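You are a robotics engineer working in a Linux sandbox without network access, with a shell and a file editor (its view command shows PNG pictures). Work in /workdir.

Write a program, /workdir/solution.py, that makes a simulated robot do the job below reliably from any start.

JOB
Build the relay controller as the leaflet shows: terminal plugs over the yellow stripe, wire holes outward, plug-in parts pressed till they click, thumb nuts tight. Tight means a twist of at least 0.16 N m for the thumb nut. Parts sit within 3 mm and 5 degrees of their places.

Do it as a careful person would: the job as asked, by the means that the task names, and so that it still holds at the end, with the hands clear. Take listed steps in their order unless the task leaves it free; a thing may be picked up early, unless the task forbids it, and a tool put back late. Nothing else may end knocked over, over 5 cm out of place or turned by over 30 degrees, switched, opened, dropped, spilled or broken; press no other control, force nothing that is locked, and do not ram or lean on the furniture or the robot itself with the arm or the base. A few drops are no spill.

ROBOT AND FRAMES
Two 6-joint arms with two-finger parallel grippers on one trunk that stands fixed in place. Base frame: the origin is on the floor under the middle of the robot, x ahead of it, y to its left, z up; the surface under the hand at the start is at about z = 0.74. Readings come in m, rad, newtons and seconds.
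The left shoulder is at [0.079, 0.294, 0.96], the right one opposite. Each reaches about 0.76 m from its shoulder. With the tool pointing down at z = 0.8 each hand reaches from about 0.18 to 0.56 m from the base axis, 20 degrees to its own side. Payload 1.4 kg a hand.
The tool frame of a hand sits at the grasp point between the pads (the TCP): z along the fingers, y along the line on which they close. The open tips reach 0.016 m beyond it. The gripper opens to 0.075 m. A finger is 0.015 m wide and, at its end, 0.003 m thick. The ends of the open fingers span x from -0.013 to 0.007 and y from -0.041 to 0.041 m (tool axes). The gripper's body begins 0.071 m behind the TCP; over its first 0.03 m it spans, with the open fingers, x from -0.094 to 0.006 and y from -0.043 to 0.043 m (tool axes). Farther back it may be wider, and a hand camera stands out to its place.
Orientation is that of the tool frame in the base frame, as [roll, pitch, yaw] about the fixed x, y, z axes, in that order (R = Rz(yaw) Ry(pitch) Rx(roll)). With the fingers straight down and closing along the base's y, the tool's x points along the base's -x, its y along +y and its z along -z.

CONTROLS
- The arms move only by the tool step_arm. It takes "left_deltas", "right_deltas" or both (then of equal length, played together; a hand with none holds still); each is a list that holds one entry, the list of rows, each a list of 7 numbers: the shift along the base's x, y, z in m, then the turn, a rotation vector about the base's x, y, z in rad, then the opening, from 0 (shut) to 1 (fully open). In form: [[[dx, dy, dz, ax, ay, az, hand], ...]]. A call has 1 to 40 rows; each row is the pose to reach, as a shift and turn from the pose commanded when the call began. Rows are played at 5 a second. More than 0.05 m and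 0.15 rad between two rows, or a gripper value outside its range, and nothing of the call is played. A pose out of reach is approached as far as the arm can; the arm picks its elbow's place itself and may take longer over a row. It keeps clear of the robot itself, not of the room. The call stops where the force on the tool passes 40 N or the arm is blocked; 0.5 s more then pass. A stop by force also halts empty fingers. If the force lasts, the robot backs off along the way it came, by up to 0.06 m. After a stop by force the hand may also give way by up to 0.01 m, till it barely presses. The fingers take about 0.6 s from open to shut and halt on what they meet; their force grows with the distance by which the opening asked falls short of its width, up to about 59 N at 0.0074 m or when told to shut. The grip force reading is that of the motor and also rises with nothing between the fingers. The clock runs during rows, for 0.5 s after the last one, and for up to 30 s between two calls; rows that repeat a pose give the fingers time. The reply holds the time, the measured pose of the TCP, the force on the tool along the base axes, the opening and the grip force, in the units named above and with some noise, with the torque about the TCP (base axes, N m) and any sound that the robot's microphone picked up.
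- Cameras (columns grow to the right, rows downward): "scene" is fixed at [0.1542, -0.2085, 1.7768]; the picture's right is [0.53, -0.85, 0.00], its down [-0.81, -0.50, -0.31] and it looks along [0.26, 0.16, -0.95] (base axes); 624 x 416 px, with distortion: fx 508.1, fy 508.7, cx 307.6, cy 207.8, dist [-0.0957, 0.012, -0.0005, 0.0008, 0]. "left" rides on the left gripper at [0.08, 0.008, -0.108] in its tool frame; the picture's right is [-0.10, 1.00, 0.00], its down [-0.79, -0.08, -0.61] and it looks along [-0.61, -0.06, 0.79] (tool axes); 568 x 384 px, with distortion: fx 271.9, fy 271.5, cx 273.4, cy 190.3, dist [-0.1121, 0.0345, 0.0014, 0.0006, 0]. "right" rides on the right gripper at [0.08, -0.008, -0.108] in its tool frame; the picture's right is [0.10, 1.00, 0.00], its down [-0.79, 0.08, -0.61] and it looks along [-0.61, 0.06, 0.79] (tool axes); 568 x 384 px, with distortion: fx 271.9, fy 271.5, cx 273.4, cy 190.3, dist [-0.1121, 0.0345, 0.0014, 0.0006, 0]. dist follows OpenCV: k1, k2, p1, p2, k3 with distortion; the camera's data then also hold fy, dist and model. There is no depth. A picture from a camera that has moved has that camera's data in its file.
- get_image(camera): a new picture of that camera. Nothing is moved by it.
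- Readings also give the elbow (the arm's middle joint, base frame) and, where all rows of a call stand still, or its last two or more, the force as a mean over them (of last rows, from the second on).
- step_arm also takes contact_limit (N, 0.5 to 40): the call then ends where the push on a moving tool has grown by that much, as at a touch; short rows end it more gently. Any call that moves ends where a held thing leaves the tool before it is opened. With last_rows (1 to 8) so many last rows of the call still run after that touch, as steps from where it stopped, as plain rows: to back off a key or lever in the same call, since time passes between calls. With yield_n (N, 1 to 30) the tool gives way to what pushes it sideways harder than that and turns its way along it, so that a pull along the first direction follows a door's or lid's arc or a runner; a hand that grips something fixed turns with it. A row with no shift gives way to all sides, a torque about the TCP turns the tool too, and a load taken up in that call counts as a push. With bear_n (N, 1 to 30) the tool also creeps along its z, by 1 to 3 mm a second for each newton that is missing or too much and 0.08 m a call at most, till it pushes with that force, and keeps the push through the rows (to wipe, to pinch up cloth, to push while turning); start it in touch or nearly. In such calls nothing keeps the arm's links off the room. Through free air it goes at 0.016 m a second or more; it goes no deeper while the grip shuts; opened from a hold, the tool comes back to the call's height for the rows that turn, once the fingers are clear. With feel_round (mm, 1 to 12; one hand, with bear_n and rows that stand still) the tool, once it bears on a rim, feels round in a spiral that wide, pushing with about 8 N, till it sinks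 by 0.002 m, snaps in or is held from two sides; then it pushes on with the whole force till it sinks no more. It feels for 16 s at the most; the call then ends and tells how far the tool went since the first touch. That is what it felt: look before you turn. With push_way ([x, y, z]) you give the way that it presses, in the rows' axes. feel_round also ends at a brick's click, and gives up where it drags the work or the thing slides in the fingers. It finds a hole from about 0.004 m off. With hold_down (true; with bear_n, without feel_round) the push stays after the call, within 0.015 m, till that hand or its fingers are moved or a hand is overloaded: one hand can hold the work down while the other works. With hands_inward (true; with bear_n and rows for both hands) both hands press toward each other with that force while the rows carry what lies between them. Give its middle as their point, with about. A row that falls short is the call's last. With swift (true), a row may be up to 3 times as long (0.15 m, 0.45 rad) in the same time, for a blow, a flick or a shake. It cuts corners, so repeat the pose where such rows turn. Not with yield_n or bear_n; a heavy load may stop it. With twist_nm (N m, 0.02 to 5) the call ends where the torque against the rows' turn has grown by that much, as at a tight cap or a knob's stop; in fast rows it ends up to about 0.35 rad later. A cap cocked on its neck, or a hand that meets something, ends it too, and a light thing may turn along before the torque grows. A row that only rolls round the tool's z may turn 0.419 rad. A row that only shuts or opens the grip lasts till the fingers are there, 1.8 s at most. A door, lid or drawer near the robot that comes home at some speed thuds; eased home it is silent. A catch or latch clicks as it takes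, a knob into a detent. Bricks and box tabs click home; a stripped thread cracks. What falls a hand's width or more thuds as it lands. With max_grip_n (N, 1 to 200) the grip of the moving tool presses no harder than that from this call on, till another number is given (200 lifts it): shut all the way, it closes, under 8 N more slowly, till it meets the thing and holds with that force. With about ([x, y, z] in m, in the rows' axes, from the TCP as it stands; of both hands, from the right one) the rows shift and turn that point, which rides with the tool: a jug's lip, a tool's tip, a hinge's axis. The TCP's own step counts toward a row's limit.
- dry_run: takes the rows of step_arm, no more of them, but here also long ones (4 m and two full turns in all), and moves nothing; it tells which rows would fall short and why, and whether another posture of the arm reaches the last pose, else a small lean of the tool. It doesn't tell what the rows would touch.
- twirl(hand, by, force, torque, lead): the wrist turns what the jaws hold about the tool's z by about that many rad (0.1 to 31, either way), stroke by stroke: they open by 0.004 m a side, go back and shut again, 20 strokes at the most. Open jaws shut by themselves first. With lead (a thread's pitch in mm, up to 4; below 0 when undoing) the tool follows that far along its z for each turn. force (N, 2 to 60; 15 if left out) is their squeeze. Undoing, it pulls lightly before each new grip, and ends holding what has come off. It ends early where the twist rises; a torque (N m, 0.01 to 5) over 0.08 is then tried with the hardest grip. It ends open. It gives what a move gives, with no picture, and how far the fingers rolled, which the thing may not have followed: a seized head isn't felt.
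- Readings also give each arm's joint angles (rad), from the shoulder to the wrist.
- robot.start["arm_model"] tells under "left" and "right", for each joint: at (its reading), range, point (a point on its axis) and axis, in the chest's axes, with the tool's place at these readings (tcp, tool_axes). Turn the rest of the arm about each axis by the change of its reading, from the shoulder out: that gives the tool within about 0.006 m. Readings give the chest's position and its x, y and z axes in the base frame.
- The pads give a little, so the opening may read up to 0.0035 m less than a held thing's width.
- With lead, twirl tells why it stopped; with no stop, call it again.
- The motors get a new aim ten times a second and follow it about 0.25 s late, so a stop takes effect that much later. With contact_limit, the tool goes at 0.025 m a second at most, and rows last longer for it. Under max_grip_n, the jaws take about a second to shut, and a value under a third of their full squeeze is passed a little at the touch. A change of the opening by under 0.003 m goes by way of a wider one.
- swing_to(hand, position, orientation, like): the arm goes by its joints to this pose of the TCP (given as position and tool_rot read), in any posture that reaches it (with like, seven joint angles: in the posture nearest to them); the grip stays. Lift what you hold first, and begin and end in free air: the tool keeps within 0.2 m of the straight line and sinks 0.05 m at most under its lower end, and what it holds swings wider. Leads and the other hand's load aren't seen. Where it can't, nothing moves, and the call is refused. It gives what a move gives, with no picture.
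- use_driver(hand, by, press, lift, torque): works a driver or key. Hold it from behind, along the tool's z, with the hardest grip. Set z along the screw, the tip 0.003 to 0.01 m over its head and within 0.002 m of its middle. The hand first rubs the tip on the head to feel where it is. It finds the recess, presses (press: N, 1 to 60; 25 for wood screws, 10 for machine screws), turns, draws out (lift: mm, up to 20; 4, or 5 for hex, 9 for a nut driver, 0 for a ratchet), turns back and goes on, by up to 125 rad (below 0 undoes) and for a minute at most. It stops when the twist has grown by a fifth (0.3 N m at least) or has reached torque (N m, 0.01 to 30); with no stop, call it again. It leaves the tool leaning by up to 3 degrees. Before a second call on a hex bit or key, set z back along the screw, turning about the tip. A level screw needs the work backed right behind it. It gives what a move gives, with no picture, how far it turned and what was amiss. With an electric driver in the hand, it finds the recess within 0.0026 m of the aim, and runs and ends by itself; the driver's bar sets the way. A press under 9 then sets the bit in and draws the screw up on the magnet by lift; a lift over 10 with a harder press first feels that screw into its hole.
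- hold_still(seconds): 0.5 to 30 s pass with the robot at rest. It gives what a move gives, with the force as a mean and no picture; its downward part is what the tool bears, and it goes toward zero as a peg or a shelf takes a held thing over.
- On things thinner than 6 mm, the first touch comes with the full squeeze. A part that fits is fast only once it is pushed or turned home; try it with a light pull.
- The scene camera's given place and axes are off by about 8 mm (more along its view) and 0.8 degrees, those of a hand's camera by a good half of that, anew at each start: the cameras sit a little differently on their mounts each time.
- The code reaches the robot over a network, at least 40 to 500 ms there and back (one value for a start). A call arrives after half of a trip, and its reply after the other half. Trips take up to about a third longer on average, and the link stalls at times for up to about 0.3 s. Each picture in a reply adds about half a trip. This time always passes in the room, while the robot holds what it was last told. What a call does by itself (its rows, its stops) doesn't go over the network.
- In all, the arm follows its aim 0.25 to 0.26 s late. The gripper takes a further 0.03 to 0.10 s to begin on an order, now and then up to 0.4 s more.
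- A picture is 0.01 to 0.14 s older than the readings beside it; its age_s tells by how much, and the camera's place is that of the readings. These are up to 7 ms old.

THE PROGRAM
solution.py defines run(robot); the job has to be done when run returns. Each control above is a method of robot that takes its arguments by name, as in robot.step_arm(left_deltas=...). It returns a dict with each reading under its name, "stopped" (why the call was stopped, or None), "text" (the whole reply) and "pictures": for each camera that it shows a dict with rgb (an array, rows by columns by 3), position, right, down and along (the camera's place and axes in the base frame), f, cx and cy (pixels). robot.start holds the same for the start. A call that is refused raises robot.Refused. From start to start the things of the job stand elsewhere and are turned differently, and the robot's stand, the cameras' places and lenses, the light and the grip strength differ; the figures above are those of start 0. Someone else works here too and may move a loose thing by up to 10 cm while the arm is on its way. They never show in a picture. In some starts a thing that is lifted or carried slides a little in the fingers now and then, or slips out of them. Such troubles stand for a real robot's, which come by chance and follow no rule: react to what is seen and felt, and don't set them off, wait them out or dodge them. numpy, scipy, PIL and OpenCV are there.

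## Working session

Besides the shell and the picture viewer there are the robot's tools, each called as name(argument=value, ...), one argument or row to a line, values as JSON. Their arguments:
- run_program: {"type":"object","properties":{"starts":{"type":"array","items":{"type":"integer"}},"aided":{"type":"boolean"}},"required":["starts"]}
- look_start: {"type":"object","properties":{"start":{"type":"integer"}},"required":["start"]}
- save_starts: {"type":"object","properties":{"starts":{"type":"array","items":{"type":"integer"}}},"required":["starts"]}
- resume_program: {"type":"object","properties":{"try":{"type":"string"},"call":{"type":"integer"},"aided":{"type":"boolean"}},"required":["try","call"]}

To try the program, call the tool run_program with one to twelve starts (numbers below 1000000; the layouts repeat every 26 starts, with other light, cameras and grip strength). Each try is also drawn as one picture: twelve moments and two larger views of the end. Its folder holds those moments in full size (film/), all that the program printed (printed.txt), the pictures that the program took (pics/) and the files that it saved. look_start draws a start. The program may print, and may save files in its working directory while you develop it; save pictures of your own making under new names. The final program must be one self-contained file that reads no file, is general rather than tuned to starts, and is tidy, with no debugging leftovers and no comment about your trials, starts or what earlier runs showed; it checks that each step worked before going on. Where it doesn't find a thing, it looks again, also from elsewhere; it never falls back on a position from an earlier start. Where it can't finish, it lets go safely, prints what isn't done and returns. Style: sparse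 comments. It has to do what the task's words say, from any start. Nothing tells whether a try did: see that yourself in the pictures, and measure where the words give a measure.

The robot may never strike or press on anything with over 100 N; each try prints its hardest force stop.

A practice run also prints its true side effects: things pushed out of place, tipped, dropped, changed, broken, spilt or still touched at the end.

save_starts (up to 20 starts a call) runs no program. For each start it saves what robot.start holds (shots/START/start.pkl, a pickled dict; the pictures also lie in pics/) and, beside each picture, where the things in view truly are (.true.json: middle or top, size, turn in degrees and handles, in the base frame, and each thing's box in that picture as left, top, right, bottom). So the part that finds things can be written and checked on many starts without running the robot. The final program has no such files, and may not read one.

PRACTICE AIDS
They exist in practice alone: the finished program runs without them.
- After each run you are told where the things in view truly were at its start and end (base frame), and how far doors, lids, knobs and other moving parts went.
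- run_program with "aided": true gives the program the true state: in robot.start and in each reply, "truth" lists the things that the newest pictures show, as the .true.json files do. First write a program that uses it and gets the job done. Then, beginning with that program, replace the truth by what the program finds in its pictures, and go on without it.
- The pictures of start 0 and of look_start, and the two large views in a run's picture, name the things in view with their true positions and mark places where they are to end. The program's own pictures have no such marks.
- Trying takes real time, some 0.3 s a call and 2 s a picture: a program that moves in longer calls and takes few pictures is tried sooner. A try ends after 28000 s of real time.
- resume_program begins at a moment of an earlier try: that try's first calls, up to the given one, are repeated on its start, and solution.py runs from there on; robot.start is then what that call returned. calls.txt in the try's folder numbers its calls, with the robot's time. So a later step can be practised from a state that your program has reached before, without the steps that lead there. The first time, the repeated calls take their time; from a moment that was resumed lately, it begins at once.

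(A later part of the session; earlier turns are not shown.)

```bash
cd /workdir; cat src/40_arm.py src/60_plan.py
```

```text
# ---------------------------------------------------------------- the arms

class Arm:
    """One arm with its camera. Poses are in the mat's frame, but for aim and reading, which are the motors' own."""

    FRICTION = np.array([5, 13, 10, 7, 7, 7]) * 1e-3
    # Balls round the hand, its camera and the line of sight, and the x and z of the trunk's upper front edge.
    BULK = np.array([(x, side * y, z, radius) for side in (1, -1) for x, y, z, radius in (
        (110, 5, -126, 23), (70, 0, -95, 22), (-89, 56, -60, 36), (4, 60, -58, 33), (-13, 35, -25, 49), (-32, 0, -184, 65))]) * MM
    TRUNK = np.array([0.132, 0.855])
    STIFFNESS = np.array([80, 80, 80, 10, 10, 10])
    SHAKE = np.array([-1.5, 1.55, -1.45, 1.3, -1.2, 1.05, -0.9, 0])

    def __init__(self, robot, hand, site):
        self.robot, self.hand, self.heard, self.stops = robot, hand, "", []
        self.take(robot.start)
        self.aim, self.adrift, self.setbacks = self.reading, False, []
        self.opening, self.load, self.trim = FULL_OPENING, np.zeros((0, 3)), np.eye(4)
        self.calibration = Calibration(hand, site)
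        picture = robot.start["pictures"][hand]
        self.camera = HandCamera(self.calibration, inv(self.reading) @ Shot(picture).T)
        self.camera.find_mount([picture])
        self.rest = inverse(hand, tool_pose([0.27, 0.47 * SIDE[hand], 0.98], 0.4 * SIDE[hand]))

    def take(self, reply):
        hand, side = self.hand, SIDE[self.hand]
        self.reading = pose(Rotation.from_euler("xyz", reply[hand + "_tool_rot"]).as_matrix(), reply[hand + "_position"])
        a = reply[hand + "_joint angles"]
        angles = [-side * a[0], a[1], a[3] - np.pi / 2, a[4], side * (a[5] - np.pi / 2), -side * a[6]]
        self.q = (angles + inverse(hand, self.reading)) / 2
        self.width, self.twist = reply[hand + "_grip_width"], reply[hand + "_moment"][2]
        self.text, earlier = reply["text"].lower(), self.stops
        self.stops = re.findall(r"stops so far: ([1-9]\d*)", self.text)
        self.stopped = reply.get("stopped") or ("a stop between calls" if self.stops != earlier else None)
        self.heard += "".join(line for line in self.text.splitlines() if line.startswith("heard"))

    @property
    def clicked(self):
        return "snap" in self.heard or "click" in self.heard

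    @property
    def tool(self):
        return self.calibration.tool(self.q) @ self.trim

    @tool.setter
    def tool(self, T):
        self.trim = inv(self.calibration.tool(self.q)) @ T

    def joints(self, T):
        return feasible(self.calibration.joints(T @ inv(self.trim)))

    def above(self, T, height):
        return self.lifted(feasible(self.calibration.joints(T)), height)[-1]

    def room(self, q):
        """Roughly how far the hand stays from the trunk."""
        T = forward(self.hand, q)
        gaps = self.BULK[:, :3] @ np.swapaxes(T[..., :3:2, :3], -1, -2) + T[..., None, :3:2, 3] - self.TRUNK
        return (norm(np.maximum(gaps, 0)) - self.BULK[:, 3]).min(-1)

    def strain(self, T):
        """A cost for tool poses that grows toward the arm's limits and near poses that failed; infinite beyond reach."""
        q = self.calibration.joints(T)
        margin = np.minimum(joint_margin(q), 0.5 * (q[..., 2] - Q_LOW[2]))
        cost = np.maximum(np.interp(margin, (0.03, 0.12, 0.35, 1), (2, 0.6, 0.1, 0), np.inf),
                          np.interp(self.room(q), (-0.002, 0.007, 0.014, 0.05, 0.16), (7, 1.3, 0.6, 0.1, 0), np.inf))
        for failed in self.setbacks:
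            cost = cost + 2 * np.exp(-((T - failed) ** 2 / (0.2, 0.2, 0.2, 0.03 ** 2)).sum((-1, -2)))
        return cost

    def allows(self, path):
        """Asks the robot whether a path keeps clear of its own body."""
        path = path[np.unique(np.linspace(0, len(path) - 1, 36).astype(int))]
        rows = np.c_[offset_of(forward(self.hand, path), self.aim), np.full(len(path), self.opening / FULL_OPENING)]
        for before, row in zip(rows[:, 3:6], rows[1:, 3:6]):
            if norm(row - before) > np.pi:
                row -= 2 * np.pi * unit(row)
        try:
            return "fall short" not in self.robot.dry_run(**{self.hand + "_deltas": [rows.tolist()]})["text"]
        except self.robot.Refused:
            return False

    @staticmethod
    def arc(start, goal, bulge):
        share = np.linspace(0, 1, 2 + int((abs(goal - start).max() + bulge / 2) / 0.03))[:, None]
        return start + share * (goal - start) + bulge * np.sqrt(share * (1 - share)) * [0, 0.5, -0.7, 0.1, 0, 0]

    @staticmethod
    def row_lengths(starts, ends):
        steps = offset_of(ends, starts)
        return np.maximum(norm(steps[:, :3]) / 0.047, norm(steps[:, 3:]) / 0.142)

    def call(self, name, **arguments):
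        try:
            self.take(getattr(self.robot, name)(**arguments))
        except self.robot.Refused as refusal:
            raise Mishap(f"the robot refused: {refusal}") from None

    def play(self, aims, **options):
        """Plays aims for the joints as rows; False if the call was cut short."""
        poses = forward(self.hand, feasible(np.array(aims)))
        starts = np.concatenate([[self.aim], poses[:-1]])
        counts = 1 + (self.row_lengths(starts, poses) / (3.1 if options.get("swift") else 1.04)).astype(int)
        poses = np.array([blend(A, B, (k + 1) / n) for A, B, n in zip(starts, poses, counts) for k in range(n)])
        for some in np.array_split(poses, 1 + (len(poses) - 1) // 40):
            rows = np.c_[offset_of(some, self.aim), np.full(len(some), self.opening / FULL_OPENING)]
            self.call("step_arm", **{self.hand + "_deltas": [rows.tolist()]}, **options)
            if self.stopped or "out of reach" in self.text or "robot's body" in self.text:
                trace("CUT", self.stopped, self.text[-200:].replace(chr(10), ' '))
                self.aim, self.adrift = self.reading, True
                return False
            self.aim = some[-1]
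        return True

    def paced(self, path, speed):
        """Aims along a path that start and end gently, and lead by as much as friction holds the joints back."""
        poses = forward(self.hand, path)
        steps = np.maximum(self.row_lengths(poses[:-1], poses[1:]), abs(np.diff(path[:, 2])) / 0.16)
        way = np.r_[0, np.cumsum(steps + 1e-9)]
        for n in itertools.count(1):
            paces = np.minimum(speed, 0.4 * np.minimum(np.arange(n, 0, -1), np.arange(n) + 1))
            if paces.sum() >= way[-1]:
                break
        stations = np.cumsum(paces) * way[-1] / paces.sum()
        aims, lead = np.column_stack([np.interp(stations, way, a) for a in path.T]), 0
        for k, step in enumerate(np.diff(aims, axis=0, prepend=path[:1])):
            lead = np.clip(lead + 4 * step, -self.FRICTION, self.FRICTION)
            aims[k] += 0.85 * lead
        return aims

    def follow(self, path, speed=1.0, **options):
        return self.play(self.paced(path, speed), **options)

    def lifted(self, q, height):
        """A path straight up, or back from the shoulder where the arm is stretched."""
        n = 1 + int(height / 0.015)
        path = [q]
        for _ in range(n):
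            T = forward(self.hand, path[-1])
            up = inverse(self.hand, raised(T, height / n))
            if joint_margin(up) < min(0.03, joint_margin(q)):
                up = path[-1] - np.eye(6)[1] * height / n / norm((T[:3, 3] - shoulder(self.hand))[:2])
            path.append(up)

    def route(self, start, goal, terrain, bulge):
        probes = np.vstack([gripper_probes(max(self.width, self.opening)), self.load])
        ends = self.calibration.tool(np.array([start, goal]))[:, 2, 3]
        for height in np.arange(ends.min(), 0.3 + ends.max(), 0.012):
            up, down = (self.lifted(q, max(height - z, 0)) for q, z in zip((start, goal), ends))
            across = self.arc(up[-1], down[-1], bulge)
            if terrain.clearance(self.calibration.tool(across), probes, 0.014).min() > 0.02:
                break
        return np.vstack([up, across, down[::-1]])

    def travel(self, goal, terrain, opening=None):
        """Goes to these joint angles over everything that is in the way."""
        if self.adrift:
            self.regain(terrain)
        if opening not in (None, self.opening):
            self.rise(terrain, opening, 0.008)
            self.opening = opening
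        self.trim = np.eye(4)
        for bulge in (0, 0.5, 1.0):
            path = self.route(self.q, goal, terrain, bulge)
            if self.allows(path):
                break
        else:
            if self.room(goal) < self.room(self.q):
                raise Mishap(f"the trunk is in the {self.hand} arm's way")
        if not self.follow(path):
            raise Mishap(f"the {self.hand} arm was held up: {self.stopped or 'out of reach'}")

    def rise(self, terrain, opening, margin):
        """Lifts the hand till the fingers are this far above everything, also at another opening."""
        probes = np.vstack([*map(gripper_probes, np.linspace(self.width, opening, 3)), self.load])
        low = margin - terrain.clearance(self.tool, probes, 0.01)
        if low > 0:
            self.follow(self.lifted(self.q, low + 0.008), 0.6)

    def regain(self, terrain):
        """Rises to free air and sets the aim anew, since a stop leaves it unknown."""
        self.rise(terrain, self.width, 0.02)
        if self.room(self.q) < 0.02:
            self.glide(shift(0.012, 0, 0) @ self.tool)
        q = np.clip(self.q, Q_LOW + 0.04, Q_HIGH - 0.04)
        T, side = forward(self.hand, q), SIDE[self.hand]
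        like = [-side * q[0], q[1], 0, q[2] + np.pi / 2, q[3], side * q[4] + np.pi / 2, -side * q[5]]
        self.call("swing_to", hand=self.hand, position=T[:3, 3].tolist(), like=[float(a) for a in like],
                  orientation=Rotation.from_matrix(T[:3, :3]).as_euler("xyz").tolist())
        self.aim, self.adrift = T, False

    def line(self, T):
        start = self.tool
        return np.vstack([self.q, self.joints(np.array([blend(start, T, k / 8) for k in range(1, 9)]))])

    def glide(self, T, speed=0.15):
        return self.follow(self.line(T), speed)

    def settle(self, T):
        """Goes to a pose close by, in free air, and shakes the friction out of the joints."""
        path = self.line(T)
        return self.play(np.vstack([self.paced(path, 0.3), path[-1] + self.SHAKE[:, None] * self.FRICTION]))

    def bearing(self, q, force, point):
        """How far the aims have to lead the joints for such a force at this point."""
        J = lever(point - self.calibration.tool(q)[:3, 3]) @ self.calibration.joint_slopes(q)
        return force @ J[:3] / self.STIFFNESS

    def push(self, newtons, point):
        """Presses straight down on what the hand touches, rocking it a little, and eases off again."""
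        down = np.array([0.3, 0.6, 0.85, 1, 1, 1, 1, 1, 0.6, 0.25, 0.08])
        rock = np.zeros((len(down), 2))
        rock[3:7] = (0.1, 0), (-0.1, 0), (0, 0.1), (0, -0.1)
        return self.play(self.q + self.bearing(self.q, newtons * np.c_[rock, -down], point))

    def grip(self, opening, **options):
        self.opening = min(opening, FULL_OPENING)
        return self.play([self.q] * (4 if opening == 0 else 2), **options)

    def pinch(self, newtons):
        """Shuts the fingers gently till they come to rest, and then with this force."""
        for _ in range(4):
            before = self.width
            self.grip(0, max_grip_n=6)
            if before - self.width < 0.002:
                break
        self.grip(0, max_grip_n=newtons)

    def picture(self):
        """A picture taken once the arm has come to rest."""
        for _ in range(5):
            picture, before = self.robot.get_image(camera=self.hand)["pictures"][self.hand], self.reading
            self.reading = Shot(picture).T @ inv(self.camera.nominal)
            self.q = inverse(self.hand, self.reading)
            if norm(self.reading[:3, 3] - before[:3, 3]) < 0.0025:
                break
        return picture


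# ---------------------------------------------------------------- planning grips

TILTS = (np.arange(72) - 36) * 5 * DEG
CLOSINGS = np.array([turn(2, np.pi / 2), np.eye(4), turn(0, np.pi / 2)])
TO_PINCH = pose(p=PINCH)
REGRIP_COST = 4.0
RELEASE_GAP = 0.003
# Inexact grips for awkward parts, with what they cost: shifted, twisted or leaning.
FUDGES = [(TO_PINCH @ shift(x * MM, 0, 0) @ turn(2, twist * DEG) @ turn(0, lean * DEG) @ inv(TO_PINCH),
           abs(x) / 3 + (twist / 10) ** 2 + (lean / 10) ** 2)
          for x in (0, -3, 3) for twist in (0, -12, 12, -24, 24) for lean in (0, -10, 10, -20, 20) if not (x and lean)]


def holds_of(kind):
    """Every way to pinch a part: the tool's pose in the part's frame, and the axis along which it closes."""
    holds, axes = [], []
    for axis, flip in itertools.product(np.flatnonzero(kind.spans)[int(kind.round):], HALF_TURNS[:2]):
        holds.append(pose(p=kind.shape.centre if axis == 2 else kind.pinch) @ CLOSINGS[axis] @ flip @ turn(1, TILTS))
        axes += [axis] * len(TILTS)
    return np.concatenate(holds) @ inv(TO_PINCH), np.array(axes)


def downward(tools):
    return (abs(tools[..., 2, 1]) < 0.45) & (tools[..., 2, 2] < -0.55)


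def effort(arm, tools):
    """What it costs the arm to come down to these poses."""
    cost = np.full(tools.shape[:-2], np.inf)
    down = downward(tools)
    cost[down] = arm.strain(tools[down]) + 2.5 * np.arccos(-tools[down][:, 2, 2].clip(-1, 1)) ** 2
    return cost


def crowding(terrain, tools, width, floor=0.001):
    """A cost for tool poses that come near other things; infinite where they touch."""
    probes = gripper_probes(width)
    fingers, body = probes[:-len(BODY_PROBES)], BODY_PROBES
    cost = np.where(terrain.clearance(tools, fingers, 0.002) > floor, 0, np.inf)
    cost += 0.7 * (terrain.clearance(tools, fingers, 0.006) < floor)
    return cost + np.interp(terrain.clearance(tools, body, 0.008), (0.004, 0.02), (1, 0), np.inf)


def cheapest(costs, extra):
    """The index and size of the least sum of a cost and an extra one that is slow to work out."""
    order = np.argsort(costs)[:np.isfinite(costs).sum()]
    best, least = None, np.inf
    for start in range(0, len(order), 150):
        some = order[start:start + 150]
        if costs[some[0]] >= least:
            break
        sums = costs[some] + extra(some)
        if sums.min() < least:
            best, least = some[sums.argmin()], sums.min()
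    return best, least


class Grip:
    """A way to take a part, and once it is taken, the tool's pose in the part's frame."""

    def __init__(self, arm, part, hold, axis, gap, cost):
        self.arm, self.part, self.hold, self.axis, self.gap, self.cost = arm, part, hold, axis, gap, cost
        self.span, self.tries = part.kind.spans[axis], 0

    @property
    def holding(self):
        return abs(self.arm.width - self.span) < 0.005 and "left the tool" not in str(self.arm.stopped)

    @property
    def wedged(self):
        """A nut that is cocked in the fingers keeps them wider apart."""
        return self.part.kind is NUT and self.arm.width > NUT.spans[0] - 0.0007

    @property
    def T(self):
        return self.arm.tool @ inv(self.hold)


class Plan:
    """The cheapest ways to get a kind of part to its goals, if need be by setting it down and taking it anew."""

    def __init__(self, bench, kind, goals):
        self.bench, self.kind = bench, kind
        self.spins = turn(2, np.arange(kind.spins) * 2 * np.pi / kind.spins)
        self.goals = (np.array(goals)[:, None] @ self.spins).reshape(-1, 4, 4)
        if kind.reversible:
            self.goals = np.concatenate([self.goals, about_centre(kind, self.goals, HALF_TURNS[2])])
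        self.holds, self.axes = holds_of(kind)
        terrain = bench.terrain()
        finish = np.array([[self.fitting(arm, hold, kind.spans[axis], terrain)[1] for hold, axis in zip(self.holds, self.axes)]
                           for arm in bench.arms])
        self.rests, taking, leaving = self.staging()
        self.held = finish
        for _ in range(4):
            self.resting = (taking + self.held[:, None]).min((0, 2)) + REGRIP_COST
            self.held = np.minimum(finish, (leaving + self.resting[:, None]).min(1, initial=np.inf))

    def fitting(self, arm, hold, span, terrain):
        """The best goal for a part that is held in this way, and its cost."""
        if not downward(hold) and not (self.kind.reversible and downward(HALF_TURNS[2] @ hold)):
            return None, np.inf
        if self.kind is NUT and hold[2, 2] > -np.cos(23 * DEG):
            return None, np.inf
        tools = self.goals @ hold
        k, cost = cheapest(effort(arm, tools) + effort(arm, raised(tools, STUD_TOP - self.goals[0, 2, 3])),
                           lambda some: crowding(terrain, tools[some], span + 2 * RELEASE_GAP))
        return (None, cost) if k is None else (self.goals[k], cost)

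    def spots(self):
        """Free places for setting a part down, spread over the mat."""
        if self.kind.large:
            return np.array([[-0.015, y, 0.008] for y in (0.245, -0.245)])
        grid = np.mgrid[-0.07:0.18:0.008, -0.36:0.36:0.008, :1].reshape(3, -1).T
        terrain = self.bench.terrain()
        grid = grid[(abs(terrain.height(grid, 0.026)) < 0.001) & (terrain.height(grid, 0.04) < 0.009)]
        wishes = [(0.11, y, 0) for y in (-0.12, 0, 0.12)] + [(-0.02, y, 0) for y in (-0.245, -0.15, 0.15, 0.245)]
        return grid[np.unique([norm(grid - wish).argmin() for wish in wishes])]

    def staging(self):
        """Poses in which a part can be set down, and what it costs each arm to take or leave it there with each hold."""
        kind, shape = self.kind, self.kind.shape
        stances = STANCES[[0] if kind.large else [0, 1, 2, 3] if kind.round else range(6)]
        turns = (YAWS[:, None] @ stances @ pose(p=-shape.centre)).reshape(-1, 4, 4)
        turns[:, 2, 3] -= (shape.corners @ turns[:, 2, :3].T + turns[:, 2, 3]).min(0)
        across, along = (np.einsum("rij,hj->irh", turns[:, :3, :3], self.holds[:, :3, k]) for k in (1, 2))
        yaw = np.rint(np.arctan2(-across[0], across[1]) / (15 * DEG)).astype(int) % 24
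        tilt = np.rint(np.arctan2(along[0] * across[1] - along[1] * across[0], -along[2]) / (5 * DEG) + 36).astype(int) % 72
        askew = np.where(abs(across[2]) < 0.1, 0, np.inf) + np.where(kind.round & (abs(turns[:, 2:3, 2]) < 0.5), 6, 0)
        terrain = self.bench.terrain(*self.bench.loose(kind)[:kind.large])
        rests, taking, leaving = [], [], []
        for spot in self.spots():
            tools = tool_pose(spot + 0.013 * EZ, np.arange(24)[:, None] * 15 * DEG, TILTS) @ inv(TO_PINCH)
            ease = np.array([effort(arm, tools) for arm in self.bench.arms])
            usable = np.isfinite(ease).any(0)
            ease[:, usable] += crowding(terrain, tools[usable], 0.036)
            tipped = np.min([np.roll(ease, k, -1) + 0.5 * k * k for k in self.tips()], 0)
            poses = pose(p=spot) @ turns
            free = terrain.clearance(poses, kind.paint.points, 0.006) > -0.001
            rests.append(poses[free])
            taking.append((ease[:, yaw, tilt] + askew)[:, free])
            leaving.append((tipped[:, yaw, tilt] + askew)[:, free])
        return np.concatenate(rests), np.concatenate(taking, 1), np.concatenate(leaving, 1)

    def tips(self):
        """By how many steps of tilt a part may lean when it is let go, and still settle."""
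        most = 0 if self.kind.large else 1 if self.kind is LONG_SPACER else 3
        return np.arange(-most, most + 1)

    def leaving(self, grip):
        """The best pose in which to let go of a held part for now, the pose that it settles in, and the cost."""
        terrain, tips = self.bench.terrain(), self.tips()
        tools = (self.rests[:, None] @ grip.hold @ TO_PINCH @ turn(1, tips * 5 * DEG) @ inv(TO_PINCH)).reshape(-1, 4, 4)
        costs = (self.resting[:, None] + 0.5 * tips ** 2).ravel() + effort(grip.arm, tools)
        width = grip.span + 2 * RELEASE_GAP

        def grounded(some):
            low = np.minimum(terrain.clearance(tools[some] @ inv(grip.hold), self.kind.paint.points, 0),
                             terrain.clearance(tools[some], gripper_probes(width)[:-len(BODY_PROBES)], 0.002) - 0.0015)
            out = tools[some].copy()
            out[..., 2, 3] -= low
            return out

        def extra(some):
            drop = terrain.clearance(grounded(some) @ inv(grip.hold), self.kind.paint.points, 0)
            return crowding(terrain, grounded(some), width) + (drop / 0.003) ** 2

        k, cost = cheapest(costs, extra)
        return (None, None, cost) if k is None else (grounded(k) @ inv(grip.hold), self.rests[k // len(tips)], cost)

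    def taking(self, part):
        """The best grip on a part as it lies."""
        grips = [self.best_grip(part, arm, held, FUDGES[:1]) for arm, held in zip(self.bench.arms, self.held)]
        if min(grip.cost for grip in grips) > 3 * REGRIP_COST:
            grips += [self.best_grip(part, arm, held, FUDGES[1:]) for arm, held in zip(self.bench.arms, self.held)]
        return min(grips, key=lambda grip: grip.cost)

    def best_grip(self, part, arm, held, fudges):
        kind, terrain = self.kind, self.bench.terrain(part)
        tools = (part.T @ (self.spins if kind.round else np.eye(4)[None]))[:, None] @ self.holds
        usable = downward(tools) & np.isfinite(held)
        index = np.tile(np.nonzero(usable)[1], len(fudges))
        costs = np.repeat([cost for _, cost in fudges], usable.sum()) + held[index]
        tools = np.concatenate([tools[usable] @ fudge for fudge, _ in fudges])
        costs += effort(arm, tools) + 5 * tools[:, 2, 1] ** 2
        top = apply(part.T, kind.paint.points)[:, 2].max()
        rolling = kind.round and abs(part.T[2, 2]) < 0.7
        best = Grip(arm, part, None, 1, 0, np.inf)
        for axis, (gap, narrow) in itertools.product(np.unique(self.axes), ((0.011, 0), (0.007, 0.3), (0.003, 1.3))):
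            width = kind.spans[axis] + 2 * gap
            fingers = np.vstack([gripper_probes(w)[:-len(BODY_PROBES)] for w in (width, kind.spans[axis])])
            highest = part.centre[2] - 0.001 if rolling and axis < 2 else top - 0.0035

            def clear(some):
                out = tools[some].copy()
                out[..., 2, 3] += np.maximum(0.002 - terrain.clearance(out, fingers, 0.002), 0)
                return out

            def extra(some):
                out = clear(some)
                depth = highest - (out[:, 2, :3] @ fingers.T + out[:, 2, 3:]).min(1)
                return crowding(terrain, out, width) + np.interp(depth, (0, 0.003), (2, 0), np.inf)

            k, cost = cheapest(np.where((self.axes[index] == axis) & (costs + narrow < best.cost), costs + narrow, np.inf), extra)
            if cost < best.cost:
                best = Grip(arm, part, inv(part.T) @ clear(k), axis, gap, cost)
        return best
```

```bash
cd /workdir; grep -h " press " runs/01[6-9]*/trace.txt runs/020*/trace.txt | awk '{print $5}' | sort | uniq -c; grep " press \(17\|24\|30\)" runs/01[6-9]*/trace.txt runs/020*/trace.txt | cut -c1-200 | head -90
```

```text
    155 10
     12 17
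     12 24
     12 30
runs/019_start130/trace.txt: 301  441.3 340 press 17 [-2.7 -2.7 3.5 0.2 0.3 -0.5] 
runs/019_start130/trace.txt: 303  443.6 342 press 24 [-8.5 2.6 -3.2 1.2 2.0 -0.7] 
runs/019_start130/trace.txt: 305  445.1 344 press 30 [-8.5 2.7 -3.2 1.1 2.2 -0.7] 
runs/019_start133/trace.txt: 306  413.1 344 press 17 [-0.1 -1.0 5.1 -0.6 0.2 -0.4] 
runs/019_start133/trace.txt: 308  416.5 346 press 24 [0.5 -2.4 5.2 -0.9 0.3 -0.5] 
runs/019_start133/trace.txt: 310  420.1 348 press 30 [0.3 -1.7 5.0 -0.8 0.3 -0.4] 
runs/020_start161/trace.txt: 356  442.4 395 press 17 [1.2 0.4 3.4 -2.1 0.1 0.4] 
runs/020_start161/trace.txt: 358  445.8 397 press 24 [3.0 1.0 4.3 -3.8 0.4 0.4] 
runs/020_start161/trace.txt: 360  448.3 400 press 30 [0.7 -1.0 3.1 -7.2 0.9 0.2] heard: snap
runs/020_start175/trace.txt: 388  578.7 431 press 17 [1.4 -0.7 2.1 -0.6 -0.3 0.1] 
runs/020_start175/trace.txt: 390  582.7 433 press 24 [1.5 -0.4 2.4 -0.6 -0.3 0.2] 
runs/020_start175/trace.txt: 392  587.3 435 press 30 [0.8 0.2 2.7 -0.3 -0.3 0.3] 
runs/020_start175/trace.txt: 400  600.9 444 press 17 [0.2 -0.4 2.8 -0.2 -0.3 -0.0] 
runs/020_start175/trace.txt: 402  604.9 446 press 24 [-0.2 0.2 2.3 0.1 -0.4 0.0] 
runs/020_start175/trace.txt: 404  609.5 448 press 30 [-0.1 0.7 2.9 0.1 -0.5 0.1] 
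runs/020_start175/trace.txt: 412  623.1 456 press 17 [1.1 1.7 2.9 -0.4 -0.5 0.1] 
runs/020_start175/trace.txt: 414  627.2 459 press 24 [-0.1 1.1 2.9 -0.3 -0.6 -0.2] 
runs/020_start175/trace.txt: 416  631.8 461 press 30 [-1.0 1.4 2.8 0.0 -0.7 0.0] 
runs/020_start175/trace.txt: 424  645.7 469 press 17 [2.5 1.4 3.0 -0.0 -0.3 0.1] 
runs/020_start175/trace.txt: 426  649.7 471 press 24 [2.0 2.2 2.6 0.2 -0.4 0.1] 
runs/020_start175/trace.txt: 428  654.3 473 press 30 [0.8 2.5 2.8 0.4 -0.5 -0.0] 
runs/020_start175/trace.txt: 436  667.9 482 press 17 [-2.0 -0.7 3.1 -0.1 -0.5 0.1] 
runs/020_start175/trace.txt: 438  671.9 484 press 24 [-2.2 -0.7 3.0 0.1 -0.7 0.1] 
runs/020_start175/trace.txt: 440  676.5 486 press 30 [-0.6 0.5 2.8 0.3 -0.9 0.4] 
runs/020_start175/trace.txt: 448  690.0 494 press 17 [-2.8 1.5 3.4 -0.4 -0.2 -0.3] 
runs/020_start175/trace.txt: 450  694.0 496 press 24 [-2.0 2.0 2.8 -0.2 -0.4 -0.3] 
runs/020_start175/trace.txt: 452  698.5 499 press 30 [-2.5 1.9 2.2 0.2 -0.6 -0.3] 
runs/020_start175/trace.txt: 460  712.0 507 press 17 [0.5 -1.8 3.0 -0.4 -0.5 -0.3] 
runs/020_start175/trace.txt: 462  716.0 509 press 24 [1.0 -1.2 2.4 0.0 -0.5 -0.2] 
runs/020_start175/trace.txt: 464  720.6 511 press 30 [1.8 0.0 3.0 0.2 -0.6 -0.0] 
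runs/020_start175/trace.txt: 472  734.1 520 press 17 [-0.3 -1.5 2.6 -0.1 -0.1 0.1] 
runs/020_start175/trace.txt: 474  738.2 522 press 24 [-0.8 -1.2 2.8 -0.1 -0.1 -0.0] 
runs/020_start175/trace.txt: 476  742.8 524 press 30 [-1.3 -1.2 2.8 -0.0 -0.3 0.0] 
runs/020_start175/trace.txt: 484  756.3 532 press 17 [0.7 3.2 3.0 -0.3 -0.2 -0.1] 
runs/020_start175/trace.txt: 486  760.3 534 press 24 [1.8 3.9 3.5 -0.3 -0.3 0.0] 
runs/020_start175/trace.txt: 488  764.9 536 press 30 [-0.2 2.9 3.0 -0.4 -0.4 -0.2] 
```

```bash
cd /workdir; cat src/10_kin.py src/30_models.py
```

```text
"""Assembles the relay controller with two soft-jointed arms, guided by the hand cameras."""
import copy
import itertools
import re

import cv2
import numpy as np
from scipy import ndimage
from scipy.spatial.transform import Rotation

cv2.setNumThreads(1)

DEG = np.pi / 180
MM = 0.001
EX, EY, EZ = np.eye(3)
HANDS = ("left", "right")
SIDE = {"left": 1.0, "right": -1.0}


class Mishap(Exception):
    """A step didn't go as meant."""


# ---------------------------------------------------------------- poses

def pose(R=None, p=None):
    T = np.eye(4)
    if R is not None:
        T[:3, :3] = R
    if p is not None:
        T[:3, 3] = p
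    return T


def shift(x, y, z):
    return pose(p=(x, y, z))


def turn(axis, angle):
    """Turns about the x, y or z axis (0, 1, 2) for any array of angles."""
    angle = np.asarray(angle, float)
    T = np.zeros(angle.shape + (4, 4))
    i, j = (axis + 1) % 3, (axis + 2) % 3
    T[..., axis, axis] = T[..., 3, 3] = 1
    T[..., i, i] = T[..., j, j] = np.cos(angle)
    T[..., j, i] = np.sin(angle)
    T[..., i, j] = -np.sin(angle)
    return T


def inv(T):
    out = np.zeros_like(T)
    out[..., :3, :3] = np.swapaxes(T[..., :3, :3], -1, -2)
    out[..., :3, 3] = -np.einsum("...ji,...j->...i", T[..., :3, :3], T[..., :3, 3])
    out[..., 3, 3] = 1
    return out


def apply(T, points):
    return np.asarray(points) @ T[:3, :3].T + T[:3, 3]


def rotation(vector):
    return cv2.Rodrigues(np.array(vector, float))[0]


def rotvec(R):
    return Rotation.from_matrix(R).as_rotvec()


def nudge(twist):
    return pose(rotation(twist[3:]), twist[:3])


def twist_of(T):
    return np.r_[T[:3, 3], rotvec(T[:3, :3])]


def offset_of(T, origin):
    """The shift and turn, in base axes, that lead from origin to T."""
    turned = rotvec(T[..., :3, :3] @ np.swapaxes(origin[..., :3, :3], -1, -2))
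    return np.concatenate([T[..., :3, 3] - origin[..., :3, 3], turned], -1)


def moved_by(T, offset):
    return pose(rotation(offset[3:]) @ T[:3, :3], T[:3, 3] + offset[:3])


def raised(T, height):
    return shift(0, 0, height) @ T


def blend(A, B, share):
    R = rotation(share * rotvec(B[:3, :3] @ A[:3, :3].T)) @ A[:3, :3]
    return pose(R, A[:3, 3] + share * (B[:3, 3] - A[:3, 3]))


def norm(v):
    return np.linalg.norm(v, axis=-1)


def unit(v):
    return v / (norm(v)[..., None] + 1e-12)


def wrap(angle, period=2 * np.pi):
    return (angle + period / 2) % period - period / 2


# ---------------------------------------------------------------- kinematics

LINKS = np.array([[0.02, 0, 0], [0, 0, 0.264], [0.245, 0, 0.06], [0.074, 0, 0], [0, 0, 0], [0.1663, 0, -0.044]])
JOINT_AXES = (2, 1, 1, 1, 2, 0)
FLANGE = pose([[0, 0, 1], [0, 1, 0], [-1, 0, 0]])
Q_LOW = np.array([-2.5, -1.53, -1.05, -1.535, -1.535, -2.059])
Q_HIGH = np.array([2.5, 2.05, 1.48, 1.535, 1.535, 2.059])


def shoulder(hand):
    return np.array([0.06, 0.3 * SIDE[hand], 0.96])


def joint_frames(hand, q):
    """The frames just behind each joint, then that of the tool."""
    q = np.asarray(q)
    T, frames = pose(p=shoulder(hand)), []
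    for j in range(6):
        T = T @ turn(JOINT_AXES[j], q[..., j])
        frames.append(T)
        T = T @ pose(p=LINKS[j])
    return frames + [T @ FLANGE]


def forward(hand, q):
    return joint_frames(hand, q)[-1]


def inverse(hand, T):
    """Joint angles for tool poses; a pose too far away gives an elbow beyond its limit."""
    R = T[..., :3, :3] @ FLANGE[:3, :3].T
    wrist = T[..., :3, 3] - R @ LINKS[5] - shoulder(hand)
    q1 = np.arctan2(wrist[..., 1], wrist[..., 0])
    R = turn(2, -q1)[..., :3, :3] @ R
    pitch = np.arctan2(-R[..., 2, 0], R[..., 0, 0])
    q5 = np.arcsin(np.clip(R[..., 1, 0], -1, 1))
    q6 = np.arctan2(-R[..., 1, 2], R[..., 1, 1])
    out = norm(wrist[..., :2]) - LINKS[0, 0] - LINKS[3, 0] * np.cos(pitch)
    up = wrist[..., 2] + LINKS[3, 0] * np.sin(pitch)
    a, b = norm(LINKS[1]), norm(LINKS[2])
    bend = np.arccos(np.clip((out ** 2 + up ** 2 - a * a - b * b) / (2 * a * b), -1, 1))
    q2 = np.arctan2(out, up) - np.arctan2(b * np.sin(bend), a + b * np.cos(bend))
    q3 = bend - np.arctan2(LINKS[2, 0], LINKS[2, 2])
    return np.stack([q1, q2, q3, pitch - q2 - q3, q5, q6], -1)


def joint_margin(q):
    return np.minimum(q - Q_LOW, Q_HIGH - q).min(-1)


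def feasible(q):
    """The nearest angles within the limits; an overstretched arm keeps its direction."""
    short = np.maximum(Q_LOW[2] + 0.015 - q[..., 2:3], 0)
    return np.clip(q + short * [0, -0.49, 1, -0.51, 0, 0], Q_LOW + 0.015, Q_HIGH - 0.015)


def tool_pose(p, yaw=0.0, tilt=0.0):
    """Fingers down, tipped away from the camera by tilt, then turned by yaw."""
    return pose(p=p) @ turn(2, yaw) @ turn(1, np.pi - np.asarray(tilt))


# ---------------------------------------------------------------- the kit
# All places are in the mat's frame: origin under the middle of the base plate, x away from the yellow stripe.
# A part's own frame has these axes once it is fitted, and its origin in the middle of its underside.

CORNERS = list(itertools.product((1, -1), (1, -1)))
TABLE_Z = -8 * MM
PLATE_Z = 5 * MM
STUD_TOP = 67 * MM
STUDS = [np.array([52.5 * a, 80 * b]) * MM for a, b in CORNERS]


def around(middle, half):
    return middle - half, middle + half


def level(z):
    return z, z


def fixture_solids():
    solids = [box((-93.7, 203.6), 388.6, (-8, 0), "mat", "pale", 0.3),
              box(73.1, 103.9, (0, 5), "pale", "mat", 0.5),
              box((-73.3, -63.8), 60.2, level(5), "amber"),
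              box((187.7, 199.8), 55, level(0), "amber", weight=0.5)]
    for a, b in CORNERS:
        solids += [box(around(25 * a, 7.1), around(97 * b, 2.1), level(5), "dark", "pale"),
                   rod(52.5 * a, 80 * b, 2.35, (5, 67), "any", weight=0.3),
                   box((73.4 * a, 82.6 * a), (75 * b, 113.6 * b), (0, 4.5), "dark"),
                   box((50 * a, 82.6 * a), (104.6 * b, 113.6 * b), (0, 4.5), "dark")]
    solids += [box((-69.8, 39.9), around(y, 3.95), (0, 7.8), "dark", "mat") for y in (195, 295, -195, -295)]
    return solids + [rod(x, y, 1.8, (0, 7), "any", weight=0) for x in (100, 165) for y in range(-300, -100, 50)]


FIXTURE = Shape(fixture_solids(), 6)
MAT_POINTS = np.array([(x, y, 0) for x in range(-85, 200, 15) for y in range(-375, 380, 15)
                       if x > 90 or abs(y) > 120]) * MM

# Room that is left to the things on the next table.
NEXT_TABLE = Shape([box((70, 620), (600, 640), (-8, 275), "any"), box((-150, 70), (630, 640), (-8, 100), "any")], 100)
LEAFLET = Shape([box((7, 307), 210, (-8, 0), "pale")], 100)
LEAFLET_SLOPE = 60 * DEG
LEAFLET_PRINT = Paint(Shape([box((24, 76), (-140, -62), level(0), "green"), box((35, 57), (68, 134), level(0), "green"),
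                             box((20, 80), (-46, -30), level(0), "pale"), box((20, 80), (-172, -156), level(0), "pale"),
                             *(box((116, 131), around(y, 21), level(0), "green") for y in (-151, -50, 50, 151))], 100), 16)

BOARD_Z = PLATE_Z + 12 * MM
SEAT_Z = 4.6 * MM
RIM_Z = 11 * MM
COVER_Z = BOARD_Z + 39.6 * MM
SOCKETS = {"relay": [(38, 0), (38, 40), (38, -40)], "processor module": [(-4, 57)],
           "green plug": [(-49.5, 28)], "orange plug": [(-49.5, -30)]}


def board_solids():
    def socket(name, length, width, colour, weight=1.0):
        return [box(around(x, length), around(y, width), (1.6, 10.9), colour, weight=weight) for x, y in SOCKETS[name]]

    return [box(62.5, 90, (0, 1.6), "green", weight=0), box(62.5, 90, level(1.6), "green"),
            *(rod(52.5 * a, 80 * b, 3.2, level(1.6), "any", "green") for a, b in CORNERS),
            *socket("relay", 16.4, 12.3, "dark"), *socket("processor module", 20.3, 15.3, "dark"),
            *socket("green plug", 9.6, 18.1, "green", 0.3), *socket("orange plug", 9.5, 14.3, "orange"),
            box(around(-6, 13), 19.1, (1.6, 27), "navy"), box(around(-6, 9), 16, level(27), "white", "navy"),
            rod(4, -52, 5, (1.6, 20), "any", weight=0.5), rod(-12, -68, 4, (1.6, 16), "any", weight=0.5)]


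def cover_solids():
    return [box(62.5, 90, level(3), "any", weight=0.3), rod(0, 0, 10.9, (3, 20), "dark"),
            *(box((58.5 * a, 62.6 * a), 70, (2.6, 3.4), "dark") for a in (1, -1))]


def tube_solids(length, colour, bore):
    return [rod(0, 0, 6.4, (0, length), colour), *(rod(0, 0, 3, level(z), bore, colour) for z in (-0.01, length))]


def plug_solids(poles, colour):
    places = 7.8 * (np.arange(poles) - (poles - 1) / 2)
    return [box(7.4, 4 * poles - 0.1, (0, 20.8), colour),
            *(box(level(-7.4), around(y, 2.4), (9.5, 16.3), "black", colour, 0.3) for y in places),
            *(rod(0, y, 2.4, level(20.8), "metal", colour, 0.3) for y in places)]


class Kind:
    """A sort of part. It is spotted by a patch of its colour and pinched at a point, across any axis with a span."""

    def __init__(self, name, solids, colour, count, pinch, spins=1, spans=None, reversible=False, patch=None):
        self.name, self.colour, self.count, self.spins, self.reversible = name, colour, count, spins, reversible
        self.large, self.round = spans is not None, spins > 2
        self.shape = self.shaded = Shape(solids, 5 if self.large else 2)
        self.paint = Paint(self.shape, 12 if self.large else np.median(self.shape.size) / MM / 4.5)
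        self.pinch = np.array(pinch) * MM
        self.patch = self.shape.centre if patch is None else np.array(patch) * MM
        self.spans = np.array(spans) * MM if self.large else self.shape.size
        if colour == "nylon":
            self.shaded = Shape([dict(solids[0], colour="any"), *(dict(s, outside="any") for s in solids[1:])], 2)

    def track(self, shot, T, reaches, doubt, others=()):
        """Fits and rates the pose of such a part under the hand, in whose shade nylon shows no colour to go by."""
        T, share = fit_pose([shot], self.shaded, T, reaches, doubt, others)
        return T, share * (self.paint.rating([shot], T, others) if self.shaded is self.shape else 0.8)


SHORT_SPACER = Kind("short spacer", tube_solids(12, "nylon", "dark"), "nylon", 4, (0, 0, 9), 24, reversible=True)
LONG_SPACER = Kind("long spacer", tube_solids(38, "dark", "dark"), "dark", 4, (0, 0, 25), 24, reversible=True)
RELAY = Kind("relay", [box(13.9, 9.9, (0, 30), "amber"), box(14.05, 10.05, (2, 8.4), "dark", weight=0.5),
                       box(10, 8.2, level(30), "pale", "amber")], "amber", 3, (0, 0, 21), 2)
ORANGE_PLUG = Kind("orange plug", plug_solids(3, "orange"), "orange", 1, (0, 0, 17))
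GREEN_PLUG = Kind("green plug", plug_solids(4, "green"), "green", 1, (0, 0, 17))
MODULE = Kind("processor module", [box(17.9, 12.9, (0, 18.4), "navy"), box((-16, 4.9), 10.5, level(18.9), "metal", "navy")],
              "navy", 1, (0, 0, 16))
NUT = Kind("thumb nut", [rod(0, 0, 11.8, (4, 14), "red"), rod(0, 0, 6, (0, 4), "amber", weight=0.5),
                         rod(0, 0, 2.7, level(14), "red", "red")], "red", 4, (0, 0, 9.5), 24, patch=(0, 0, 9))
BOARD = Kind("board", board_solids(), "orange", 1, (-6, 0, 15), spans=(26, 38, 0), patch=(-49.5, -30, 6))
COVER = Kind("cover", cover_solids(), "dark", 1, (0, 0, 12), 2, spans=(22, 22, 0))
ORDER = (SHORT_SPACER, BOARD, RELAY, ORANGE_PLUG, GREEN_PLUG, MODULE, LONG_SPACER, COVER, NUT)
STACK_Z = {SHORT_SPACER: PLATE_Z, BOARD: BOARD_Z, LONG_SPACER: BOARD_Z + 1.6 * MM, COVER: COVER_Z, NUT: COVER_Z + 3 * MM}
SMALL_KINDS = (RELAY, MODULE, GREEN_PLUG, ORANGE_PLUG, NUT, LONG_SPACER, SHORT_SPACER)


# ---------------------------------------------------------------- the gripper

# The outline that the hand's camera sees of a finger, in mm in the tool frame, y counted from its pad.
FINGER_OUTLINE = np.array([[7.3, 21.34, -46.35], [7.29, 7.34, -12.91], [7.06, 2.53, 14.69], [6.39, 0.05, 14.67],
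                           [-4.11, 0.14, 15.15], [-16.57, 0.11, 1.28], [-48.42, 2.29, -33.78]]) * MM
FINGER_HULLS = [np.array(hull) * MM for hull in (
    [[7, 0, 15], [7, 2.5, 15], [-4, 0, 15], [-4, 2.5, 15], [7.3, 0, -13], [7.3, 7.4, -13], [-29, 0, -13], [-29, 7.4, -13]],
    [[7.3, 0, -13], [7.3, 7.4, -13], [-29, 0, -13], [-29, 7.4, -13], [7.3, 24, -52], [7.3, 24, -71], [7.3, 1, -71],
     [-65, 2, -52], [-65, 24, -52], [-80, 2, -71], [-80, 24, -71]])]
PALM_HULL = np.array(list(itertools.product((-94, 7), (-58, 58), (-63, -100)))) * MM
FULL_OPENING = 0.075
PINCH = np.array([0, 0, 9]) * MM


def finger_probes():
    points = []
    for z in (15, 11, 6, 0, -7, -15, -24, -34, -46, -58):
        back, thickness = np.interp(z, (-58, 1, 15), (-72, -17, -5)), np.interp(z, (-50, -13, 15), (23, 7.4, 3))
        points += itertools.product(np.linspace(back, 7, 2 + int((7 - back) / 8)), (0, thickness), (z,))
    return np.array(points) * MM


FINGER_PROBES = finger_probes()
BODY_PROBES = np.vstack([
    list(itertools.product(np.linspace(-94, 7, 9), np.linspace(-48, 48, 9), (-68,))),
    list(itertools.product((-96, -45, 0), (-45, 0, 45), (-100, -135, -170))),
    apply(shift(80, 0, -108) @ turn(1, -38 * DEG), list(itertools.product((-24, 0, 24), (-30, -15, 0, 15, 30), (5, -12, -30))))]) * MM


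def gripper_probes(width):
    finger = FINGER_PROBES + EY * width / 2
    return np.vstack([finger, finger * [1, -1, 1], BODY_PROBES])


class Fingers:
    """The outline of both fingers at one opening, for matching like a Shape."""

    def __init__(self, width):
        self.weight = np.ones(1)
        self.colour, self.outside = (np.array([COLOUR_NAMES.index(c)]) for c in ("dark", "any"))
        rows = []
        for a, b, n in zip(FINGER_OUTLINE, FINGER_OUTLINE[1:], (16, 12, 2, 2, 4, 24)):
            along = unit(b - a)
            for t, side in itertools.product((np.arange(n) + 0.5) / n, (1, -1)):
                rows.append(np.array([a + t * (b - a) + EY * width / 2, along, np.cross(along, EX - EZ)]) * [1, side, 1])
        self.rows = np.array(rows)

    def edges(self, eye):
        n = len(self.rows)
        return np.zeros(n, int), *self.rows.transpose(1, 0, 2), np.ones(n, bool)


def gripper_mask(shot, mount, width):
    hulls = [(hull + EY * width / 2) * [1, side, 1] for hull in FINGER_HULLS for side in (1, -1)] + [PALM_HULL]
    return cv2.dilate(np.uint8(shot_at(shot, mount).without(hulls).blocked), np.ones((5, 5), np.uint8)) > 0


# ---------------------------------------------------------------- obstacles

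class Terrain:
    """The height of whatever stands on the table, on a grid."""

    CELL = 0.002
    ORIGIN = np.array([-0.2, -0.64])
    CELLS = np.array([420, 640])

    def __init__(self, things, ground=None):
        self.heights = np.full(self.CELLS, TABLE_Z, np.float32) if ground is None else ground.heights.copy()
        self.grown = {0: self.heights}
        for shape, T in things:
            self.stamp(shape, T)

    def cells(self, points):
        index = np.clip(np.rint((points[..., :2] - self.ORIGIN) / self.CELL).astype(int), 0, self.CELLS - 1)
        return index[..., 0], index[..., 1]

    def stamp(self, shape, T):
        rows, columns = self.cells(apply(T, shape.corners))
        index = np.mgrid[rows.min():rows.max() + 1, columns.min():columns.max() + 1].reshape(2, -1).T
        eye = apply(T, shape.centre) + 100 * EZ
        for some in np.array_split(index, 1 + len(index) // 4000):
            rays = np.c_[some * self.CELL + self.ORIGIN, np.zeros(len(some))] - eye
            top = eye[2] * (1 - shape.entry(apply(inv(T), eye), rays @ T[:3, :3], 1e-5, ...).min(1))
            self.heights[tuple(some.T)] = np.maximum(self.heights[tuple(some.T)], top)

    def height(self, points, margin=0.0):
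        n = round(margin / self.CELL)
        if n not in self.grown:
            self.grown[n] = cv2.dilate(self.heights, np.uint8(np.hypot(*np.mgrid[-n:n + 1, -n:n + 1]) < n + 0.5))
        return self.grown[n][self.cells(points)]

    def clearance(self, poses, probes, margin):
        """How far the probes of each pose stay above everything within the margin of them."""
        world = probes @ np.swapaxes(poses[..., :3, :3], -1, -2) + poses[..., None, :3, 3]
        return (world[..., 2] - self.height(world, margin)).min(-1)
```

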